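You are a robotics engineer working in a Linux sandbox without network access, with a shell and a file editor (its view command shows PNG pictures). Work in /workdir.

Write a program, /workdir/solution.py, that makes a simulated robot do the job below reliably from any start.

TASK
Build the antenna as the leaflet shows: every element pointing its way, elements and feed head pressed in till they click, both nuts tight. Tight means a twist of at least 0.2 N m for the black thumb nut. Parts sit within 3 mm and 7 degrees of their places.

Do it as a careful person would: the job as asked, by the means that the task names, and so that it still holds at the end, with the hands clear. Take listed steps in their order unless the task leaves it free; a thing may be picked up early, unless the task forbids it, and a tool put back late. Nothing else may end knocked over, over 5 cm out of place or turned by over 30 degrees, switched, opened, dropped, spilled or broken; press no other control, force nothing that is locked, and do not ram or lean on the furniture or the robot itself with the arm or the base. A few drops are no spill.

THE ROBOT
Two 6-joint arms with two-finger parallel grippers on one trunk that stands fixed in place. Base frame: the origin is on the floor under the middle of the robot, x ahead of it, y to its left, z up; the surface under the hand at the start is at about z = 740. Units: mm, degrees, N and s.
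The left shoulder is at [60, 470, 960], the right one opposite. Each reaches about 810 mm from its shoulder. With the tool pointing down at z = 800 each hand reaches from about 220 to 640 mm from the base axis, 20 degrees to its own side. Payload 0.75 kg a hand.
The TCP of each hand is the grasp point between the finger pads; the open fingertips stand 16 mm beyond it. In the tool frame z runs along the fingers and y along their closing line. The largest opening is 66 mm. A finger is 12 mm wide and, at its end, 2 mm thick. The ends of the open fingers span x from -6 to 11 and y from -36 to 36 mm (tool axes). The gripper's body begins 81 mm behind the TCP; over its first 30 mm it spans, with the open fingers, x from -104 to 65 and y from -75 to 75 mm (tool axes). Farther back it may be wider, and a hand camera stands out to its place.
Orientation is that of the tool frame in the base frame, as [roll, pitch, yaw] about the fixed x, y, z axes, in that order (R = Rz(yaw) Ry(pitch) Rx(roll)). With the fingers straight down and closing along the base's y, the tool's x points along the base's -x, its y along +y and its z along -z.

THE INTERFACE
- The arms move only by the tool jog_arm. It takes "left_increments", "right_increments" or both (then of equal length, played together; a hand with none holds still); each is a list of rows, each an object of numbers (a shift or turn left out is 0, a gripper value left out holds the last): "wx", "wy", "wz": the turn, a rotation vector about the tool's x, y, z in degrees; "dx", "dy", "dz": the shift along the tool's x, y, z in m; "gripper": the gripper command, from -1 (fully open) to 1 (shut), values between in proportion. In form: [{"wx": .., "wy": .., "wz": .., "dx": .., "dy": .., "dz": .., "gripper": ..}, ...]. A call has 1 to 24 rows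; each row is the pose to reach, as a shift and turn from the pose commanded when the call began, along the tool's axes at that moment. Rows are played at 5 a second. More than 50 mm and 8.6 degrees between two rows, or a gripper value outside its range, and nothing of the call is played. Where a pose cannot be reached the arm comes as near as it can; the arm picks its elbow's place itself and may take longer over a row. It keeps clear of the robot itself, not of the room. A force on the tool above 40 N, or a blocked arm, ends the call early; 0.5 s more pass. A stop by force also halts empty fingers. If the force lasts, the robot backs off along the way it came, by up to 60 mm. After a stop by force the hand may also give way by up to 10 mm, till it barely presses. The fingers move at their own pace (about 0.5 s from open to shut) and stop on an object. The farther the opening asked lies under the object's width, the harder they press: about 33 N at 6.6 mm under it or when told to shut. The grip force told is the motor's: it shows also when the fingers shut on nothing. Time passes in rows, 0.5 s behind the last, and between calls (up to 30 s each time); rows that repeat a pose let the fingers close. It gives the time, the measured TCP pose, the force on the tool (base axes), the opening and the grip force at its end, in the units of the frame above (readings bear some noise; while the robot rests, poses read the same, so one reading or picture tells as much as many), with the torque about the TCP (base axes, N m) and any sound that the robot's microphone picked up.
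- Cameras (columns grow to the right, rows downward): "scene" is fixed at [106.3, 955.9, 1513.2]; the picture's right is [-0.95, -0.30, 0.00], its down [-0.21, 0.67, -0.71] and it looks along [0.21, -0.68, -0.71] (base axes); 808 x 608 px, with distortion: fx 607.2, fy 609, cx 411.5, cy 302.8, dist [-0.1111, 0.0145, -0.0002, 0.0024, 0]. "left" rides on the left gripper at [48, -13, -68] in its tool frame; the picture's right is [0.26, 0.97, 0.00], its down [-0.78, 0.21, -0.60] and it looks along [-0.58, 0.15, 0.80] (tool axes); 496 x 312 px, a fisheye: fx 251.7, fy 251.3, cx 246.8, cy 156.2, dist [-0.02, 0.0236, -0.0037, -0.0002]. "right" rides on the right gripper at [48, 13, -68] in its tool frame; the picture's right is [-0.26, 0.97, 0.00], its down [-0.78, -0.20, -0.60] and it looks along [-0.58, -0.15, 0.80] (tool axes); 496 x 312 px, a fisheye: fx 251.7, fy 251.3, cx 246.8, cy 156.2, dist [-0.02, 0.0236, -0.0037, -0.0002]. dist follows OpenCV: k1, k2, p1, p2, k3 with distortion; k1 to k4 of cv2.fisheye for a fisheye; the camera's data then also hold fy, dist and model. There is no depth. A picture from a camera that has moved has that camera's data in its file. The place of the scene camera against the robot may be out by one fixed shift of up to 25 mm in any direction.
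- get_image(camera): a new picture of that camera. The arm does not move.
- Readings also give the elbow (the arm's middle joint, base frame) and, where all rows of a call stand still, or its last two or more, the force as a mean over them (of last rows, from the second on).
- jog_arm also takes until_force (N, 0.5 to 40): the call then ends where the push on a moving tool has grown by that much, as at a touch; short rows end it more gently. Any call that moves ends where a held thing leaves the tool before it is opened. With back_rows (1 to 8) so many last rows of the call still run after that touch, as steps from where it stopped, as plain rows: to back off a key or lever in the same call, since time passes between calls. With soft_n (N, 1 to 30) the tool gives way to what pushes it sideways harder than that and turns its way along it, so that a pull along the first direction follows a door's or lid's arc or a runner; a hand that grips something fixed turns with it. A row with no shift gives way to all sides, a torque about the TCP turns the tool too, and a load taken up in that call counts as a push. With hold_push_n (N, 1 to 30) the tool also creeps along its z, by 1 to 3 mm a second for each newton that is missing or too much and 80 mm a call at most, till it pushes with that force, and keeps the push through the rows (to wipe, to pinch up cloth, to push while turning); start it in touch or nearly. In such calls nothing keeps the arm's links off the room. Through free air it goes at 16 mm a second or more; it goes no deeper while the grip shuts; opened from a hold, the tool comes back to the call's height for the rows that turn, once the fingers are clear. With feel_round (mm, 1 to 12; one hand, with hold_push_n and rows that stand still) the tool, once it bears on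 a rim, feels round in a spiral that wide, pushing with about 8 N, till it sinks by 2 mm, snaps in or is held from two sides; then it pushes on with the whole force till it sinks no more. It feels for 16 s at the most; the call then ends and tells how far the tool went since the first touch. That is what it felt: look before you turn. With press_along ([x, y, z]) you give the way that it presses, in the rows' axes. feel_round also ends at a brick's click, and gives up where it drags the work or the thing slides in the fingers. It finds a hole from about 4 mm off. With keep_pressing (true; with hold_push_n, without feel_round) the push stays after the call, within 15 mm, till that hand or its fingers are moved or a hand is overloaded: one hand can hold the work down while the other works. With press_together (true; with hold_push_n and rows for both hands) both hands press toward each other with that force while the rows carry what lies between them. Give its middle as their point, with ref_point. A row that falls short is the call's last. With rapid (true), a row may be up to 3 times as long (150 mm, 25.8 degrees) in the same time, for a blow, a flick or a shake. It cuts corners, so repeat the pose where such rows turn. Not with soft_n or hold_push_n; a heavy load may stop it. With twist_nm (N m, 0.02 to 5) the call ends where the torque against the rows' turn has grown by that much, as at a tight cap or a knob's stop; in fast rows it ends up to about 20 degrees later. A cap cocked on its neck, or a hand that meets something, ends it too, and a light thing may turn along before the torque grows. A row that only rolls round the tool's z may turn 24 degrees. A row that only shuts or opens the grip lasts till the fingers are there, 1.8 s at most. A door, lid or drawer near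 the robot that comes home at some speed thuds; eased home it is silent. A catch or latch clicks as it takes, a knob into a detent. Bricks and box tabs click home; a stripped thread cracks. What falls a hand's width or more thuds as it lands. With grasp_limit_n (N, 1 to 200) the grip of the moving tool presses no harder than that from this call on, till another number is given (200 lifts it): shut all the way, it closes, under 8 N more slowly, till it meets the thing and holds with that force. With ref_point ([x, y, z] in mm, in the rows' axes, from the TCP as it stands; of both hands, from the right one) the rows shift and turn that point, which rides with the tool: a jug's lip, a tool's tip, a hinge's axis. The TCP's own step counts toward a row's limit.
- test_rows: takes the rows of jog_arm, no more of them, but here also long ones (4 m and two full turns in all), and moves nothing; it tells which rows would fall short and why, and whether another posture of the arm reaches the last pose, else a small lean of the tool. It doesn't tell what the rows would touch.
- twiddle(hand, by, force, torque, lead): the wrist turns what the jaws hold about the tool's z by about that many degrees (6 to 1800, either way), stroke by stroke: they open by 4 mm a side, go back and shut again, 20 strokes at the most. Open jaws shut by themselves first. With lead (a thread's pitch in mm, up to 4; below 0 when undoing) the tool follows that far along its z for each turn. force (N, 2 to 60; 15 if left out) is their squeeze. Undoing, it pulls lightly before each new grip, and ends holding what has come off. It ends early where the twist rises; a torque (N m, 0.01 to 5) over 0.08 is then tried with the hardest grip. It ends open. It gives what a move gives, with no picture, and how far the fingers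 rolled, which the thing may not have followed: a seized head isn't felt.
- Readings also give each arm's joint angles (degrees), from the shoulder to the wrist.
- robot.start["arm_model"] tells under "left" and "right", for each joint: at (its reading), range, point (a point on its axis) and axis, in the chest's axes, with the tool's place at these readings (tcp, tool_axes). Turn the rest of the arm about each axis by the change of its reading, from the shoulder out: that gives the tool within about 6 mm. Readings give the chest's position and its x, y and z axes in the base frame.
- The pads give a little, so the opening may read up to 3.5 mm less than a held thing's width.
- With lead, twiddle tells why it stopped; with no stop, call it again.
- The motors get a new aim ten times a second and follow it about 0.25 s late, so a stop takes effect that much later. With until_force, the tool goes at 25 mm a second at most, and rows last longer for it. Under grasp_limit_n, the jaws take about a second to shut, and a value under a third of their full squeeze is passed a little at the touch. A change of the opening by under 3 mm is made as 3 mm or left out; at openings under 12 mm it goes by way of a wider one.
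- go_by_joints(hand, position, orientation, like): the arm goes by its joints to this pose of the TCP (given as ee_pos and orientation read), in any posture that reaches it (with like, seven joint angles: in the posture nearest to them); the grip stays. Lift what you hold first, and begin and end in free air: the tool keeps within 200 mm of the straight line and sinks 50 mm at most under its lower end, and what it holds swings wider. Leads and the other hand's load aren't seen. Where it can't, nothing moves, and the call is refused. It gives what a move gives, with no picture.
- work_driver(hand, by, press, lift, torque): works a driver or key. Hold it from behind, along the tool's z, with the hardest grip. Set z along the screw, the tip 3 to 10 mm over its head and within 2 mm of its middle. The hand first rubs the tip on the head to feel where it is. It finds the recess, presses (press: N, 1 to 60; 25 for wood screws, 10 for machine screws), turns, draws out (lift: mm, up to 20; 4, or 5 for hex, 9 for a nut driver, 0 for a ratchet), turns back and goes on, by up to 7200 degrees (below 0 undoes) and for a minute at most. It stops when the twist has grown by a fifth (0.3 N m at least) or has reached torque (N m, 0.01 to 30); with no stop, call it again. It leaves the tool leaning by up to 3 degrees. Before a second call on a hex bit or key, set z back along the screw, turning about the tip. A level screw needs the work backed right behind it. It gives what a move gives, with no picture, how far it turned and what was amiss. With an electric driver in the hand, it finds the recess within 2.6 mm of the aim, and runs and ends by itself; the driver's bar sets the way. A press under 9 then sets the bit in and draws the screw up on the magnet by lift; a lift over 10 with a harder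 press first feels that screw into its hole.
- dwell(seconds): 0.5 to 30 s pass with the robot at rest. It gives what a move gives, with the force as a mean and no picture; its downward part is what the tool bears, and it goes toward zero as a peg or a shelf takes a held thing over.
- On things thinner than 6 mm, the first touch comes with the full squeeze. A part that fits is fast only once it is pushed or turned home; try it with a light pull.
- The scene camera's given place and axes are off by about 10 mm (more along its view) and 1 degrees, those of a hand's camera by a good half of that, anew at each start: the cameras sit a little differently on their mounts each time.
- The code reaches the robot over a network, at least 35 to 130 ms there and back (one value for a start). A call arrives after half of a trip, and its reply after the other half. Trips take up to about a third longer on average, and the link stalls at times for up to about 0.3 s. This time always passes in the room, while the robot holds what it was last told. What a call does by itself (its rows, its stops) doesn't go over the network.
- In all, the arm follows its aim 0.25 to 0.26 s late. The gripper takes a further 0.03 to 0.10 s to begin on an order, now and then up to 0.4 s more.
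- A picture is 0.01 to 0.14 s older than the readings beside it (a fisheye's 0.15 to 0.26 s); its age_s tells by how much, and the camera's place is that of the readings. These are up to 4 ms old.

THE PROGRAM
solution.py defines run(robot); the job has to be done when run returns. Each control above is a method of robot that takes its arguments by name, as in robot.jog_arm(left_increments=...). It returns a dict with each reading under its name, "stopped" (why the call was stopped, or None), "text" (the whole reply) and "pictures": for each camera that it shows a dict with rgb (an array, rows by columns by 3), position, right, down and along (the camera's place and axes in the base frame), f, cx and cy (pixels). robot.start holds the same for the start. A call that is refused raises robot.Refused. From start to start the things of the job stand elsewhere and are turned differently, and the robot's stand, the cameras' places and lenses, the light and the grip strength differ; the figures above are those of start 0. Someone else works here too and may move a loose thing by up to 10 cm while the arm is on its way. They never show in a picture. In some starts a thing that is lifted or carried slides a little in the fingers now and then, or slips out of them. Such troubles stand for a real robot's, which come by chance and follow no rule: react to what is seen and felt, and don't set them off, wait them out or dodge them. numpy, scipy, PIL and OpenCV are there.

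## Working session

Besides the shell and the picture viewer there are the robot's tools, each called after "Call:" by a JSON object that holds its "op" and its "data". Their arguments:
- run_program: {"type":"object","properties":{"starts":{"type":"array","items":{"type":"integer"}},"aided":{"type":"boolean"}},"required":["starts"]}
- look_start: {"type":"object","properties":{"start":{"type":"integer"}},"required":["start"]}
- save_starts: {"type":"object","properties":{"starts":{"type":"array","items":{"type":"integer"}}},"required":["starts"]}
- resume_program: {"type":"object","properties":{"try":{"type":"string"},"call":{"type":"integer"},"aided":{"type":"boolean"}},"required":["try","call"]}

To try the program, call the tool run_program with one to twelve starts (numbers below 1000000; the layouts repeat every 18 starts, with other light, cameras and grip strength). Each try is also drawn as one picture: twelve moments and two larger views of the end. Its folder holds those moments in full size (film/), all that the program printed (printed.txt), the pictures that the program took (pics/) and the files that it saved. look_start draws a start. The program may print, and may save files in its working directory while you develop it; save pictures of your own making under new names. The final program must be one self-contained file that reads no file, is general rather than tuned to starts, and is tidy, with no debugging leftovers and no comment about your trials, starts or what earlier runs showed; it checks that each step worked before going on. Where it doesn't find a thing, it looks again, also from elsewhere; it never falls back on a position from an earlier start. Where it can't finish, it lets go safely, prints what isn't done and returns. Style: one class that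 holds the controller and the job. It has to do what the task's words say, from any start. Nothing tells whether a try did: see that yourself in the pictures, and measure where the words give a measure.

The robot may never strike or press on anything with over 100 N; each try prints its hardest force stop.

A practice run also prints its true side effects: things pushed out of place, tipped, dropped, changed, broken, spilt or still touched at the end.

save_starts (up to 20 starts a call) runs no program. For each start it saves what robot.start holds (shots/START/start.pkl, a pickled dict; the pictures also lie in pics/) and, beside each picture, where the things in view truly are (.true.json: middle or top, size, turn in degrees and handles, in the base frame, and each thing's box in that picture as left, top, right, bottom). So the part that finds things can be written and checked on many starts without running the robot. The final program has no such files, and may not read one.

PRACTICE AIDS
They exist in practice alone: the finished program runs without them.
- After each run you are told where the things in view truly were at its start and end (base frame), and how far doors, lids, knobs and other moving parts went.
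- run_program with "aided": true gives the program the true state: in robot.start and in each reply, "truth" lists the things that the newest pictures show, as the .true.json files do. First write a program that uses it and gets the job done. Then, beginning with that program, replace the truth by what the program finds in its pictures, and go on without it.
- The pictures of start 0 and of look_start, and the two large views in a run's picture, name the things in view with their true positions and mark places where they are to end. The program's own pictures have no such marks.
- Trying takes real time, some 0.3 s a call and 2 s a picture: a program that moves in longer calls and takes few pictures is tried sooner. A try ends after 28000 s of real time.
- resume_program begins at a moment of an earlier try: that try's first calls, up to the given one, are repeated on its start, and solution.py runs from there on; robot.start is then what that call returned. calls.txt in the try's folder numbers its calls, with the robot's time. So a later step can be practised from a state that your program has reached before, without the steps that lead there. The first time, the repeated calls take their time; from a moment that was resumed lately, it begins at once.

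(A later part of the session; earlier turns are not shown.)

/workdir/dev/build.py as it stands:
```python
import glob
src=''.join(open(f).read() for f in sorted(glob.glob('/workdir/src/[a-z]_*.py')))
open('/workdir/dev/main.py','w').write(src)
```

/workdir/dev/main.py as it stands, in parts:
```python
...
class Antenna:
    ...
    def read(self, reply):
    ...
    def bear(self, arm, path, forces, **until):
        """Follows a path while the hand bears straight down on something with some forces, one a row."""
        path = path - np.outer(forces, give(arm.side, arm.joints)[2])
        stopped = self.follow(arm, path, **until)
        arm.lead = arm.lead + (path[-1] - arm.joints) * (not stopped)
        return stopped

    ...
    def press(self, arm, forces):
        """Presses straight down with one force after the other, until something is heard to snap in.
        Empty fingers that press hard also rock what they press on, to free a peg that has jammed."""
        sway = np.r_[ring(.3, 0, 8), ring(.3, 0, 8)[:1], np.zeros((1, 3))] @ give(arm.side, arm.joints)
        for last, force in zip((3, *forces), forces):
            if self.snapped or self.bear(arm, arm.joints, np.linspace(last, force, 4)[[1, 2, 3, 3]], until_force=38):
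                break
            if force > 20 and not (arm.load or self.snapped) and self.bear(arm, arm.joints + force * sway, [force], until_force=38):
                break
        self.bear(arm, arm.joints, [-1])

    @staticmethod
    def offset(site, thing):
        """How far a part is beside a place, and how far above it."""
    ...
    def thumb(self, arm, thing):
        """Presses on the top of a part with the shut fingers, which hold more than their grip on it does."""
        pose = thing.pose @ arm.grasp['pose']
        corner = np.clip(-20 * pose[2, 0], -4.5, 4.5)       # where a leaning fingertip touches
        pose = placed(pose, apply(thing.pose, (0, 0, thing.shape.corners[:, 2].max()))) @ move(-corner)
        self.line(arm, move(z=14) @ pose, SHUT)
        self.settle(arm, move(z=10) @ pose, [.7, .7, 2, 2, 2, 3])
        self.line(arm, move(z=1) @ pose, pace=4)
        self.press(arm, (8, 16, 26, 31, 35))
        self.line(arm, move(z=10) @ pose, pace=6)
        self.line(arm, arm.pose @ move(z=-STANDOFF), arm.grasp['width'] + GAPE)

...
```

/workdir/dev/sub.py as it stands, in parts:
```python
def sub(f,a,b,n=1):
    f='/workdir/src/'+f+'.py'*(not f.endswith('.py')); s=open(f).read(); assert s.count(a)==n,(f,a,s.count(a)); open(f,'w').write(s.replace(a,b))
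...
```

```bash
cd /workdir; cat src/l_job.py; grep -n "snapped" src/*.py; grep -n "def bear" -A32 src/*.py; sed -n 1,60p src/c_models.py
```

```text
    # ------------------------------------------------------------ the job

    def leaflet_steps(self):
        """What goes where, in the leaflet's order. The rods point to either side in turn, the upper ones against the lower."""
        def add(kind, paint, base, place, skill):
            part = next(thing for thing in self.things if (thing.kind, thing.paint) == (kind, paint)
                        and all(step.part is not thing for step in steps))
            steps.append(Record(number=len(steps), kind=kind, paint=paint, base=base, place=place, skill=skill, part=part,
                                thing=None, begun=False, done=False, proud=THREAD * (kind == 'nut')))
            return part

        def add_elements(base, first):
            for index, (colour, place) in enumerate(zip(COLOURS, SOCKETS)):
                add('element', colour, base, move(0, -place, 8) @ turn('z', first + 180 * index), 'plug_in')

        steps = []
        add_elements(self.boom, 0)
        add('spacer', 'brass', self.boom, move(0, 0, 10), 'slip_on')
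        add('spacer', 'white', self.boom, move(0, -FAR_STUD, 10), 'slip_on')
        upper = add('upper boom', 'many', self.boom, move(0, 0, 40), 'slip_on')
        for stud in (0, FAR_STUD):
            add('nut', 'black', upper, move(0, -stud, NUT_HEIGHT / 2), 'slip_on')
        add_elements(upper, 180)
        add('feed head', 'white', upper, move(0, -FEED_SOCKET, 11), 'plug_in')
        return steps

    def foresee(self, step, whole=True):
        """What it will cost to mount a step's part, or just to pick it up, once the steps before are done."""
        thing, poses = step.part, [thing.pose for thing in self.things]
        if thing.pose is None:
            return HOPELESS
        for earlier in self.steps[:step.number]:
            earlier.part.pose = earlier.base.pose @ earlier.place
        cost = self.route(thing, step.base.pose @ step.place @ thing.same).cost if whole else self.reach_cost(thing)
        for other, pose in zip(self.things, poses):
            other.pose = pose
        return cost

    def allot(self):
        """Of two like parts, gives the earlier step the one that would be harder to get at later on."""
        for early, late in itertools.combinations(self.steps, 2):
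            if (early.kind, early.paint) == (late.kind, late.paint):
                costs = []
                for _ in range(2):
                    costs.append(sum(min(self.foresee(step), 45) for step in (early, late)))
                    early.part, late.part = late.part, early.part
                if costs[1] < costs[0]:
                    early.part, late.part = late.part, early.part

    def make_way(self, step):
        """Brings a step's part within reach, and lays it elsewhere if the growing antenna would bar the way to it."""
        thing = step.part
        if thing.pose is None:
            self.search(thing)
        for _ in range(3):
            if self.reach_cost(thing) < 40 or not self.poke(thing):
                break
        if self.holder(thing) or self.foresee(step, False) > self.reach_cost(thing) + 2.5:
            self.relocate(thing, lambda: self.foresee(step), HOPELESS if self.holder(thing) else self.foresee(step) - 2)

    def choose(self, step):
        """The part for a step: the one in hand or at the place, else a known one, for choice the one allotted to the step.
        Both of two like parts are sought first, as a lost one may be at the place."""
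        things = [thing for thing in self.things if thing.loose and (thing.kind, thing.paint) == (step.kind, step.paint)]
        for thing in things:
            if thing.pose is None and not any(map(self.holder, things)):
                self.manage(self.search, thing)
        things = [thing for thing in things if thing.pose is not None]
        if not things:
            raise RuntimeError(f'there is no {step.part.name} at hand')
        return min(things, key=lambda thing: (not self.holder(thing), self.offset(self.target(step), thing)[0] > 12,
                                              thing is not step.part))

    @staticmethod
    def target(step):
        """Where a step's part is to be when the hand lets go of it."""
        return move(z=step.proud) @ step.base.pose @ step.place

    def mount(self, step):
        """Sets a step's part in its place, unless an earlier try has left it there, and looks whether it is there."""
        thing, goal, views = self.choose(step), step.base.pose @ step.place, []
        far, turned = gap(self.target(step) @ thing.same, thing.pose)
        there = ((far < 3.5) & (turned < 14)).any() and (self.snapped or step.skill == 'slip_on')
        if self.holder(thing) or not there:
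            arm, twisted = self.fetch(thing, goal @ thing.same)
            step.begun = True
            getattr(self, step.skill)(arm, step, inv(goal) @ twisted)
            views.append(self.look(arm))
        self.inspect(thing, self.target(step), views)
        thing.loose, step.thing = False, thing

    def carry_out(self, step):
        if step.thing is None or step.thing.loose:
            self.mount(step)
        if step.kind == 'nut':
            self.tighten(step)
        step.done = True

    def inspect(self, thing, goal, views):
        """Checks by sight that a part sits at its place; from more sides if the views at hand leave doubt."""
        for yaw in (0, 70, -70):
            if yaw or not views:
                views = views + self.look_at(self.arms, apply(goal, thing.shape.middle), 200, turn('z', yaw) @ DOWN, thing)
            result = fit(views, thing.shape, goal, [1, 1, 1, 1, 1, 1], self.screens(thing), (4, 2, 1.5))
            if result.count > 12 and result.score > (.45 if yaw else .55):
                thing.pose = result.pose if thing.kind == 'upper boom' else goal
                return
        self.lose(thing)
        raise RuntimeError(f'the {thing.name} is not at its place')

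    def recover(self):
        """Draws both hands clear after a mishap, and sees to it that the next try goes another way."""
        if self.tried:
            self.shun(*self.tried, 3)
        self.tried = None
        for arm in self.arms:
            self.manage(self.check_load, arm)
            if arm.load and self.snapped:
                self.manage(self.release, arm)
        for arm in sorted(self.arms, key=lambda arm: arm.load is not None):
            if not arm.parked and self.room(arm, arm.pose, self.surroundings(arm)) < 10:
                if arm.load:
                    self.manage(self.lift_out, arm)
                else:
                    self.manage(self.line, arm, arm.pose @ move(z=-STANDOFF), min(OPEN, arm.opening + 4))

    @staticmethod
    def manage(action, *arguments):
        """Tells whether an action went well; if not, prints why."""
        try:
            action(*arguments)
            return True
        except (RuntimeError, ValueError) as trouble:
            print(trouble)
            return False

    def attempt(self, action, *arguments, tries=12):
        """Tries an action several times. After a try that came to no move at all, the hands are emptied."""
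        for _ in range(tries):
            before = self.reply
            if self.manage(action, *arguments):
                return True
            self.recover()
            if self.reply is before:
                self.manage(self.empty_hands)
        return False

    def stand_down(self):
        """Lays down what a hand still holds, and takes both hands away."""
        self.attempt(self.empty_hands, tries=3)
        for arm in self.arms:
            self.attempt(self.park, arm, tries=3)

    def build(self):
        if self.attempt(self.survey, tries=4):
            self.allot()
            for step in self.steps:
                self.attempt(self.make_way, step, tries=3)
            for step in self.steps:
                if not self.attempt(self.carry_out, step):
                    break
        self.stand_down()
        undone = [step.part.name for step in self.steps if not step.done]
        print('Not done: ' + ', '.join(undone) if undone else 'The antenna is built.')


def run(robot):
    Antenna(robot).build()
src/h_ctl.py:9:        self.things, self.tried, self.snapped, self.dice = [], None, False, np.random.default_rng(0)
src/h_ctl.py:46:        self.snapped |= bool(re.search('heard.*(snap|click)', reply['text']))
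src/k_skill.py:17:        arm.load, arm.grasp, grasp['pose'], arm.misses, arm.examined, self.snapped = thing, grasp, held, 0, 0, False
src/k_skill.py:297:            if self.snapped or self.bear(arm, arm.joints, np.linspace(last, force, 4)[[1, 2, 3, 3]], until_force=38):
src/k_skill.py:299:            if force > 20 and not (arm.load or self.snapped) and self.bear(arm, arm.joints + force * sway, [force], until_force=38):
src/k_skill.py:322:        self.snapped = False
src/k_skill.py:329:        if not self.snapped and not (entered and (6 if thing.kind == 'element' else 3) < sunk < peg + 6):
src/k_skill.py:333:        if not self.snapped:
src/k_skill.py:335:        if not self.snapped:
src/l_job.py:84:        there = ((far < 3.5) & (turned < 14)).any() and (self.snapped or step.skill == 'slip_on')
src/l_job.py:119:            if arm.load and self.snapped:
src/h_ctl.py:99:    def bear(self, arm, path, forces, **until):
src/h_ctl.py-100-        """Follows a path while the hand bears straight down on something with some forces, one a row."""
src/h_ctl.py-101-        path = path - np.outer(forces, give(arm.side, arm.joints)[2])
src/h_ctl.py-102-        stopped = self.follow(arm, path, **until)
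src/h_ctl.py-103-        arm.lead = arm.lead + (path[-1] - arm.joints) * (not stopped)
src/h_ctl.py-104-        return stopped
src/h_ctl.py-105-
src/h_ctl.py-106-    def line(self, arm, goal, opening=None, pace=12.):
src/h_ctl.py-107-        """Moves the fingertips straight to a pose, easing in."""
src/h_ctl.py-108-        far, turned = gap(arm.pose, goal)
src/h_ctl.py-109-        shares = np.linspace(0, 1, int(max(far / pace, turned / 4) + 2.5))[1:]
src/h_ctl.py-110-        path = solve_joints(arm.side, between(arm.pose, goal, np.sin(shares * np.pi / 2)) @ inv(TIP))
src/h_ctl.py-111-        if leeway(path).min() < -4:
src/h_ctl.py-112-            raise RuntimeError(f'the {arm.name} arm cannot reach that far')
src/h_ctl.py-113-        self.follow(arm, path, opening)
src/h_ctl.py-114-
src/h_ctl.py-115-    def settle(self, arm, goal, tolerances, point=(0, 0, 0)):
src/h_ctl.py-116-        """Nudges the joints until a point that rides with the hand is where it is when the hand is at the goal.
src/h_ctl.py-117-        tolerances: along and about the room's axes. Joints that need not turn back for it do most of the work.
src/h_ctl.py-118-        Where the hand meets something, it gives up and takes back the nudges that went into pressing."""
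src/h_ctl.py-119-        stuck, owed, best, idle = np.zeros(6), np.zeros(6), np.inf, 0
src/h_ctl.py-120-        for _ in range(14):
src/h_ctl.py-121-            poses = links(arm.side, arm.joints + np.r_[np.zeros((1, 6)), np.eye(6) / 10])[-1] @ TIP
src/h_ctl.py-122-            errors = np.c_[apply(poses, point) - apply(goal, point), to_step(poses @ inv(goal))[:, 3:]] / tolerances
src/h_ctl.py-123-            if abs(errors[0]).max() < 1:
src/h_ctl.py-124-                return True
src/h_ctl.py-125-            idle = idle + 1 if abs(norm(errors[0]) - best) < .15 * best else 0
src/h_ctl.py-126-            best = best if idle else norm(errors[0])
src/h_ctl.py-127-            if idle > 2 or norm(self.reply[arm.name + '_contact_force']) > 20:
src/h_ctl.py-128-                break
src/h_ctl.py-129-            slopes, effort = (errors[1:] - errors[0]).T * 10, np.full(6, .5)
src/h_ctl.py-130-            for _ in range(2):
src/h_ctl.py-131-                change = -np.linalg.solve(slopes.T @ slopes + np.diag(effort), slopes.T @ errors[0])

# ---------------------------------------------------------------- the kit
# A boom's frame lies on its top face at the red end's stud, with y toward the red end.
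# The frame of any other part lies in the middle of its body, with a peg pointing down and a rod along x.

TABLE, BOOM_TOP = 740., 810.
FLOOR = TABLE - BOOM_TOP
BENCH = ((-275, 260), (-730, 400))           # where things may lie, from the red end's stud
SOCKETS = (39., 96., 147., 193., 235., 275.)     # from the red end's stud
FAR_STUD, FEED_SOCKET, STUD_TOP = 312., 349., 57.
NUT_WIDTH, NUT_HEIGHT, TIGHT = 25.6, 17., .2
THREAD = 6.                                  # how high a nut stands before it is screwed down
LENGTHS = (159, 134, 113, 96, 81, 69)
BOOM = box((-10, 10), (-364, 16), (-20, 0))
BANDS = np.array([(0, side * 9.5 - place, 0) for place in SOCKETS for side in (1, -1)])


def boom_marks(sockets):
    marks = []
    for place in sockets:
        marks += outline(square(4, .05) - [0, place, 0], 'black')
    for place, colour in zip(SOCKETS, COLOURS):
        for side, (offset, away) in itertools.product((1, -1), ((7, -1), (12, 1))):
            corners = np.array([(-10.05, 0, -18), (-10.05, 0, .05), (10.05, 0, .05), (10.05, 0, -18)])
            corners[:, 1] = side * offset - place
            marks += [(a, b, (0, side * away, 0), colour) for a, b in zip(corners, corners[1:])]
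    return marks


def lower_boom():
    studs = [(barrel(2.9, (0, STUD_TOP), 12) - [0, place, 0], 'metal') for place in (0, FAR_STUD)]
    return make_shape([(BOOM, 'metal')] + studs, boom_marks(SOCKETS))


def upper_boom():
    marks = boom_marks(SOCKETS + (FEED_SOCKET,))
    for place, height in itertools.product((0, FAR_STUD), (.05, -20.05)):
        marks += outline(ring(3.4, height, 8) - [0, place, 0], 'black')
    shape = make_shape([(BOOM, 'metal')], marks)
    faces = BANDS.reshape(-1, 2, 1, 3) + [(0, 0, 0), (10, 0, -9), (-10, 0, -9)]
    shape.patches = list(zip(faces.reshape(-1, 6, 3), COLOURS))
    return shape


def base_plate():
    return make_shape([(box((-35, 35), (-312, -12), (FLOOR, FLOOR + 8)), 'black')], spacing=6)


def stand():
    """The pale things that go with the lower boom: its plug, the label, the posts and the lugs."""
    solids = [(barrel(8, (16, 36), 12)[:, [0, 2, 1]] - [0, 0, 10], 'metal'),
              (box((-34, -14), (-221, -107), (FLOOR + 7, FLOOR + 8)), 'white')]
    solids += [(box((-12, 12), (-12 - place, 12 - place), (FLOOR + 8, -20)), 'metal') for place in (68, 252)]
    solids += [(box((-10, 10), (-10 - place, 10 - place), (FLOOR, FLOOR + 5)), 'metal') for place in (2, 322)]
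    return make_shape(solids)


def robot_base():
    """The front of the slab that the arms stand on, and their shoulders."""
    shoulders = [barrel(radius, heights) + [60, 470 * side, 0] for side in (1, -1)
```

```bash
cd /workdir; sed -n 1,292p src/k_skill.py
```

```text
    # ------------------------------------------------------------ handling parts

    def grip(self, arm, thing, grasp):
        """Shuts the fingers, unless they would get but an edge of a part and flick it away, and checks that they have it.
        The pads set it straight but for their own plane."""
        held = grasp['pose'] @ to_pose(to_step(inv(thing.pose @ grasp['pose']) @ arm.pose) * [1, 0, 1, 0, 1, 0])
        if distance(thing.shape, apply(held, box((-3, 0, 3), (0,), np.arange(-14.5, 0, 3)))).min() < 0:
            self.set_fingers(arm, SHUT)
        else:
            self.shun(thing, grasp, 4)
        if not grasp['width'] - 4.5 < arm.opening < grasp['width'] + 3.5:
            self.set_fingers(arm, max(arm.opening + 4, grasp['width'] + GAPE))
            self.line(arm, arm.pose @ move(z=-STANDOFF))
            self.other(arm).examined = 0
            raise RuntimeError(f'the {arm.name} hand missed the {thing.name}')
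        arm.load, arm.grasp, grasp['pose'], arm.misses, arm.examined, self.snapped = thing, grasp, held, 0, 0, False

    def release(self, arm):
        """Opens the fingers a little and draws the hand back."""
        arm.load = None
        self.set_fingers(arm, arm.grasp['width'] + GAPE)
        self.line(arm, arm.pose @ move(z=-STANDOFF))

    def check_load(self, arm):
        if arm.load and arm.opening < arm.grasp['width'] - 4.8 - .2 * max(0, arm.grasp['width'] - 8):
            thing, arm.load = arm.load, None
            self.lose(thing)
            raise RuntimeError(f'the {thing.name} slipped out of the {arm.name} hand')

    def close_in(self, arm, thing, grasp):
        """Brings the open fingers round a part."""
        goal, thing.plainness = thing.pose @ grasp['pose'], 0.
        self.line(arm, goal @ move(z=-20), grasp['width'] + GAPE)
        self.settle(arm, goal @ move(z=-20), [1.5, 1.5, 2.5, 1.5, 1.5, 1.5])
        self.line(arm, goal @ move(z=-1), pace=6)
        self.settle(arm, goal, [1, 1, .7, 1.5, 1.5, 1.5])

    @staticmethod
    def ways_out(thing, start, points):
        """Ways for a hand that starts at a pose to raise a part: straight up, or after drawing it from under something.
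        The long boom may have to be swung round under that thing before it can be drawn out."""
        along = unit(thing.pose[:3, np.ptp(thing.shape.corners, axis=0).argmax()] * [1, 1, 0] + 1e-6)
        draws = [(0, 0, course) for course in [*apply(turn('z', np.arange(0, 360, 30)), along), -start[:3, 2]]]
        roof = points[distance(thing.shape, apply(inv(move(z=40) @ thing.pose), points)) < 0]
        if thing.kind == 'upper boom' and len(roof):
            draws += itertools.product((25, 50), range(-64, 65, 6), (along, -along))
        pivot = move(*(roof.mean(0) if len(roof) else start[:3, 3]))
        yield [move(z=STANDOFF) @ start]
        for up, length, (first, swing, course) in itertools.product((7, 16, 30), (25, 50, 90, 140, 170, 220), draws):
            about = pivot @ turn('z', swing) @ inv(pivot)
            raised, begun, drawn = move(*np.outer(course, (0, first, first + length))) @ move(z=up) @ start
            yield [raised, *[begun, about @ begun] * (swing != 0), about @ drawn, move(z=STANDOFF) @ about @ drawn]

    def way_out(self, arm, thing, start, width):
        """The best way to raise a part: out of a hole or off a stud, then from under what is above it. None if none is free."""
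        points, hand = self.nearby(arm, thing, thing.pose), hand_shape(arm.side, round(width))
        free = next((up for up in range(0, 80, 4) if clearance(thing.shape, move(z=up) @ thing.pose, points, 0) > -2), 0)
        ways, held = list(self.ways_out(thing, move(z=free) @ start, points)), inv(start) @ thing.pose

        def trouble(index):
            corners = np.array([move(z=free) @ start, *ways[index], move(z=60) @ ways[index][-1]])
            cost = strain(arm, corners[1:-1], width).max() / 3
            if cost == np.inf or abs(np.diff(solve_joints(arm.side, corners @ inv(TIP)), axis=0)).max() > 150:
                return np.inf
            for a, b in list(zip(corners, corners[1:]))[::-1]:
                for pose in between(a, b, np.linspace(1, 0, int(np.dot(gap(a, b), (1, 3)) / 7) + 1, False)):
                    needed = min(6, np.dot(gap(corners[0], pose), (1, 3)) / 4 - 4)
                    lack = max(0, needed - min(clearance(hand, pose, points, 6), clearance(thing.shape, pose @ held, points, 6)))
                    cost += lack ** 2 / 20
                    if lack > 7:
                        return np.inf
            return cost
        index = cheapest(np.array([gap(start, way[-1])[0] / 60 for way in ways]), trouble, len(ways))[1]
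        return None if index is None else ways[index]

    def lift_out(self, arm):
        for pose in self.way_out(arm, arm.load, arm.pose, arm.opening) or [move(z=STANDOFF) @ arm.pose]:
            self.line(arm, pose, pace=8)
        self.check_load(arm)

    def unplug(self, arm, view=None):
        """Draws a part's peg out of its hole, set upright lest it jam. A rack that no longer shows as it did in a view
        has come along, and is set down again."""
        def sight(view):
            return seek(view, rack.shape, rack.pose, 24, [3, 3, 1, 1, 1, 3], self.screens(rack))
        thing, start = arm.load, arm.pose
        peg, tilt = apply(thing.pose, (0, 0, -16)), np.degrees(np.cross(thing.pose[:3, 2], (0, 0, 1)))
        rack = next((rack for rack in self.things if rack.kind in ('rack', 'holder')
                     and distance(rack.shape, apply(inv(rack.pose), [peg])) < 0), None)
        before = rack and view and sight(view)
        self.line(arm, move(*peg) @ to_pose(np.r_[0, 0, 0, tilt / max(1, norm(tilt) / 3)]) @ move(*-peg) @ start)
        self.lift_out(arm)
        after = before and before.count > 30 and sight(self.look(arm))
        if after and after.count > 30 and after.score < before.score - .3:
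            self.line(arm, start, pace=4)
            self.release(arm)
            raise RuntimeError(f'the {thing.name} has jammed in its {rack.kind}')

    @staticmethod
    def shun(thing, grasp, cost, far=12, turned=25):
        """Makes a grasp, and those like it, less attractive."""
        thing.grasps['cost'] += cost * (np.array(gap(thing.grasps['pose'], grasp['pose'])).T < (far, turned)).all(1)

    def pick(self, arm, thing, grasp, stance):
        """Picks a part up, unless it turns out to lie otherwise than was thought."""
        self.tried, like = (thing, grasp), thing.pose @ stance['pose']
        if grasp['cost'] < 12 and not self.way_out(arm, thing, like, grasp['width']):
            return self.shun(thing, grasp, 12, 30, 40)
        middle = (like[:3, 3] + apply(thing.pose, thing.shape.middle if thing.kind == 'upper boom' else (0, 0, 0))) / 2
        views = self.look_at([arm], middle, 190, like @ turn('x', 20 * arm.side), thing)
        if views and not self.confirm(thing, views):
            return
        pose = thing.pose @ stance['pose'] @ move(z=-STANDOFF)
        wide = min(self.room(arm, pose, self.surroundings(arm), OPEN), body_room(arm, pose[None], OPEN)[0] - 15) > 8
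        self.park(self.other(arm))
        self.travel(arm, pose, OPEN if wide else stance['width'] + GAPE)
        views.append(self.look(arm))
        if self.confirm(thing, views):
            self.close_in(arm, thing, stance)
            self.grip(arm, thing, grasp)
            if thing.kind in ('element', 'feed head') and thing.pose[2, 2] > .97:
                self.unplug(arm, views[-1])
            else:
                self.lift_out(arm)
            if stance['width'] > grasp['width']:
                self.examine(arm)

    def hand_over(self, giver, grasp):
        """Passes a part to the other hand, unless it turns out to sit otherwise than was thought."""
        thing, taker, self.tried = giver.load, self.other(giver), (giver.load, grasp)
        pose = self.meeting(giver, thing, giver.grasp, grasp, self.surroundings(giver, hands=False))[1]
        if pose is None:
            raise RuntimeError(f'the hands find no room to pass the {thing.name}')
        if max(gap(pose, thing.pose)) > 3:
            self.park(taker)
            self.travel(giver, pose @ giver.grasp['pose'])
            self.check_load(giver)
        self.travel(taker, thing.pose @ grasp['pose'] @ move(z=-STANDOFF), min(OPEN, grasp['width'] + 35))
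        if self.measure_load(giver, self.look(taker)):
            self.close_in(taker, thing, grasp)
            self.grip(taker, thing, grasp)
            self.release(giver)
            self.park(giver)
            self.check_load(taker)

    def fetch(self, thing, goals, mounting=True):
        """Gets a part into a hand that can set it at one of the goals. Gives that arm and that goal."""
        self.empty_hands(thing)
        for _ in range(12):
            if thing.pose is None:
                self.search(thing)
            route, holder = self.route(thing, goals, mounting), self.holder(thing)
            if not route.holds:
                if not (mounting and (self.relocate(thing, lambda: self.route(thing, goals).cost) or self.poke(thing))):
                    break
            elif not holder:
                self.pick(route.holds[0][0], thing, route.holds[0][1], route.stance)
            elif len(route.holds) > 1:
                self.hand_over(holder, route.holds[1][1])
            else:
                return holder, route.goal
        if mounting and not self.holder(thing):     # what was taken for the part may be something else
            self.lose(thing)
            thing.last_seen = None
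        raise RuntimeError(f'the {thing.name} cannot be brought to its place')

    def poke(self, thing):
        """Shoves a part that is out of reach nearer, with a long element for a stick. Tells whether there was a way to."""
        shove = not self.holder(thing) and self.best_shove(thing)
        if not shove:
            return False
        self.empty_hands()
        sticks = [other for other in self.things if other.kind == 'element' and other.loose and other.pose is not None]
        best = Record(cost=HOPELESS, stick=None)
        for stick, arm in itertools.product([stick for stick in sticks if stick is not thing][:4], self.arms):
            costs, check = self.taking(arm, stick, stick.grasps)
            cost, index = cheapest(costs + 20 * (1 - stick.grasps['pose'][:, 0, 2]), lambda k: check(k)[0]
                                   + self.sweeping(arm, stick, stick.grasps[k], shove)[0], 20)
            if cost < best.cost:
                best = Record(cost=cost, stick=stick, arm=arm, grasp=stick.grasps[index].copy(), stance=check(index)[1])
        if best.stick:
            self.pick(best.arm, best.stick, best.grasp, best.stance)
            if best.arm.load:
                self.push_along(best.arm, shove)
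        return bool(best.stick)

    def push_along(self, arm, shove):
        self.examine(arm)
        path = self.sweeping(arm, arm.load, arm.grasp, shove)[1]
        if path is None:
            raise RuntimeError(f'the stick has shifted in the {arm.name} hand')
        self.travel(arm, path[0])
        self.check_load(arm)
        shove.thing.pose = shove.pose
        for pose in path[1:]:
            self.line(arm, pose, pace=6)
        self.empty_hands()
        self.lose(shove.thing)
        self.search(shove.thing)

    def free_places(self, thing):
        """Poses in which a part may be laid on the bench; first those that are handy and need little tilting."""
        holder, ways = self.holder(thing), thing.resting
        if holder:
            ways = np.concatenate([ways, [np.eye(4), placed(DOWN @ inv(holder.grasp['pose']), 0)]])
        x, y, yaw = (axis.ravel() for axis in np.meshgrid(np.arange(-215, 120, 45), np.arange(-600, 300, 50), np.arange(0, 360, 45)))
        spots = self.boom.pose @ move(x, y, FLOOR) @ turn('z', yaw + 22 * (y % 100 > 0))
        poses = (spots[:, None] @ move(*-thing.shape.middle * [1, 1, 0]) @ ways).reshape(-1, 4, 4)
        poses = move(z=-headroom(thing.shape, poses)) @ poses
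        for rest in self.things:
            if (rest.kind, thing.kind) == ('rest', 'upper boom'):
                spots = rest.pose @ move(0, np.arange(-40, 41, 20), 10) @ turn('z', np.array([[0], [180]]))
                poses = np.concatenate([poses, (spots[:, :, None] @ move(*-thing.shape.middle) @ thing.resting).reshape(-1, 4, 4)])
        poses = poses[self.vacant(apply(poses, thing.shape.corners[::5]), ()).all(1)]
        middles = apply(poses, thing.shape.middle)
        costs = norm(middles[:, :2] - (340, 80), axis=1) + 8 * np.maximum(middles[:, 2] - TABLE, 20)
        costs += 4 * angle_between(poses[:, 2, :3], thing.pose[2, :3]) * (holder is None) + self.dice.uniform(0, 250, len(poses))
        points = self.surroundings(self.arms[0], thing, hands=False)
        low, room = points[points[:, 2] < TABLE + 50], 8 if thing.kind == 'upper boom' else 20
        return (pose for pose in poses[np.argsort(costs)]
                if clearance(thing.shape, pose, low[low[:, 2] > TABLE + headroom(thing.shape, pose) + 2], room) >= room
                and not self.roofing(thing, pose, points))

    def relocate(self, thing, prospect=float, bound=HOPELESS):
        """Lays a part down elsewhere, if there is a place for which prospect() gives a cost under a bound."""
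        def with_drops(poses):
            return (move(z=np.array([2.5, 7, 14]))[:, None] @ poses).reshape(-1, 4, 4)
        places, options, holder, pose = self.free_places(thing), [], self.holder(thing), thing.pose
        for _ in range(40):
            goals = np.array(list(itertools.islice(places, 8)))
            if len(options) > 3 or not len(goals):
                break
            route = self.route(thing, with_drops(goals), False)
            if route.holds:
                thing.pose = self.bedded(thing, route.goal, 20)
                if holder:
                    holder.load = None
                cost = prospect()
                options += [(route.cost + cost, thing.pose)] * bool(cost < bound)
                thing.pose = pose
                if holder:
                    holder.load = thing
        if options:
            self.lay_down(*self.fetch(thing, with_drops(min(options, key=lambda option: option[0])[1]), False))
        return bool(options)

    def empty_hands(self, apart=None):
        for arm in self.arms:
            if arm.load and arm.load is not apart and not self.relocate(arm.load):
                raise RuntimeError(f'the {arm.name} hand finds no place to lay its part down')

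    def lay_down(self, arm, goal):
        pose = goal @ arm.grasp['pose']
        self.park(self.other(arm))
        self.travel(arm, move(z=25) @ pose)
        self.check_load(arm)
        self.line(arm, move(z=2) @ pose, pace=6)
        self.settle(arm, pose, [4, 4, .8, 2, 2, 3])
        thing = arm.load
        self.release(arm)
        thing.pose = self.bedded(thing, goal, 20)

    # ------------------------------------------------------------ mounting parts

    def aim(self, arm, step, twist, height, tolerances=(.5, .5, 2.2, 1.2, 1.2, 1.2)):
        """Holds a part at a height above its place. twist: which of its like ways round it is to take.
        Gives the pose that the part is to have, as the hand's camera sees it."""
        thing = arm.load
        foot = (0, thing.shape.middle[1], thing.shape.corners[:, 2].min())
        self.park(self.other(arm))
        self.travel(arm, move(z=height + 14) @ step.base.pose @ step.place @ twist @ arm.grasp['pose'])
        for above in (height + 4, height):
            self.check_load(arm)
            view = self.look(arm)
            if not self.measure_load(arm, view):
                raise RuntimeError(f'the {thing.name} has shifted in the {arm.name} hand')
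            site = self.site(view, step)
            pose = move(z=above) @ site @ twist @ arm.grasp['pose']
            self.line(arm, pose, pace=5)
            self.settle(arm, pose, tolerances, apply(inv(twist @ arm.grasp['pose']), foot))
        return site

    def feel_in(self, arm, force):
        """Lowers a part with a force, feeling round for its hole or its stud."""
        down = -arm.tool[2, :3]
        self.line(arm, move(z=-1) @ arm.pose)
        if not self.jog(arm, np.zeros((5, 6)), hold_push_n=force, press_along=down.tolist(), feel_round=3)['stopped']:
            self.jog(arm, np.outer((2, 4, 6, 8), np.r_[down, 0, 0, 0]), until_force=.5)     # a stop sets the command back
        arm.lead = SAG

    def press(self, arm, forces):
```

```bash
cd /workdir/dev; cat > ed.py <<'EOF'
from sub import *
sub('k_skill', """        self.bear(arm, arm.joints, [-1])

    @staticmethod
    def offset""", """        self.bear(arm, arm.joints, [3 if arm.load else -1])     # fingers that still grip must not pull

    @staticmethod
    def offset""")
sub('k_skill', """        if not self.snapped:
            self.thumb(arm, thing)
""", """        if not self.snapped or thing.kind == 'feed head':       # its short peg is easily drawn out again
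            self.thumb(arm, thing)
""")
sub('k_skill', """        self.press(arm, (8, 16, 26, 31, 35))
""", """        heard, self.snapped = self.snapped, False
        try:
            self.press(arm, (8, 16, 26) if heard else (8, 16, 26, 31, 35))
        finally:
            self.snapped |= heard
""")
sub('c_models', "312., 349., 57.", "312., 351., 57.")
EOF
cat sub.py; python3 ed.py && python3 build.py && diff main.py ../solution.py
```

```text
def sub(f,a,b,n=1):
    f='/workdir/src/'+f+'.py'*(not f.endswith('.py')); s=open(f).read(); assert s.count(a)==n,(f,a,s.count(a)); open(f,'w').write(s.replace(a,b))
def cut(f,a,b,new):
    f='/workdir/src/'+f+'.py'*(not f.endswith('.py')); s=open(f).read(); i=s.index(a); j=s.index(b,i) if b else len(s); open(f,'w').write(s[:i]+new+s[j:])
189c189
< FAR_STUD, FEED_SOCKET, STUD_TOP = 312., 351., 57.
---
> FAR_STUD, FEED_SOCKET, STUD_TOP = 312., 349., 57.
2060c2060
<         self.bear(arm, arm.joints, [3 if arm.load else -1])     # fingers that still grip must not pull
---
>         self.bear(arm, arm.joints, [-1])
2092c2092
<         if not self.snapped or thing.kind == 'feed head':       # its short peg is easily drawn out again
---
>         if not self.snapped:
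2105,2109c2105
<         heard, self.snapped = self.snapped, False
<         try:
<             self.press(arm, (8, 16, 26) if heard else (8, 16, 26, 31, 35))
<         finally:
<             self.snapped |= heard
---
>         self.press(arm, (8, 16, 26, 31, 35))
```

```bash
cd /workdir; grep -n "def site" -A32 src/*.py; grep -n "def feed" -A14 src/c_models.py; ls; ls tries 2>/dev/null | tail -20
```

```text
src/i_look.py:374:    def site(self, view, step):
src/i_look.py-375-        """Where a step's place on the antenna appears to lie in a view."""
src/i_look.py-376-        base, goal = step.base, step.base.pose @ step.place
src/i_look.py-377-        result = fit([view], base.shape, base.pose, [2, 2, 1, .5, .5, .6], self.screens(base), (6, 4, 2, 1.5), about=goal)
src/i_look.py-378-        return result.pose @ step.place if result.score > .35 else goal
71:def feed_head():
72-    """Its shaded sides are no brighter than the bench, so its outline is treated like that of bare metal."""
73-    shape = make_shape([(bevelled((11, 11, 11), 2.5), 'metal'), (box((-3.9, 3.9), (-3.9, 3.9), (-25, -11)), 'metal')],
74-                       outline(ring(4.1, 11.8, 12), 'brass'))
75-    shape.patches = [(shape.patches[0][0], 'white'), shape.patches[1], (ring(2, 11.8, 4), 'brass')]
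76-    return shape
77-
78-
79-def bore(end):
80-    """The marks of a hole for a stud, on the faces at a height and at its negative."""
81-    return [mark for side in (1, -1) for mark in outline(ring(3.4, side * (end + .05), 8), 'black')]
82-
83-
84-def spacer(paint):
85-    return make_shape([(barrel(10, (-10, 10), 24), paint)], bore(10))
cache
dev
pics
runs
shots
solution.py
src
start0
v
```

```bash
cd /workdir; cp dev/main.py solution.py; cp solution.py cache/solution_066.py; cp -r src cache/src_066; python3 -c "
import ast;s=open('solution.py').read();t=ast.parse(s);print(len(s.splitlines()),[n.name for n in t.body if isinstance(n,ast.ClassDef)])"; grep -n "open(\|sys.path\|pickle" solution.py; ls runs | tail
```

```text
2358 ['Antenna']
060_start178
060_start179
060_start180
060_start181
060_start182
061_start177
062_start177
063_start134
064_start177
065_start177
```

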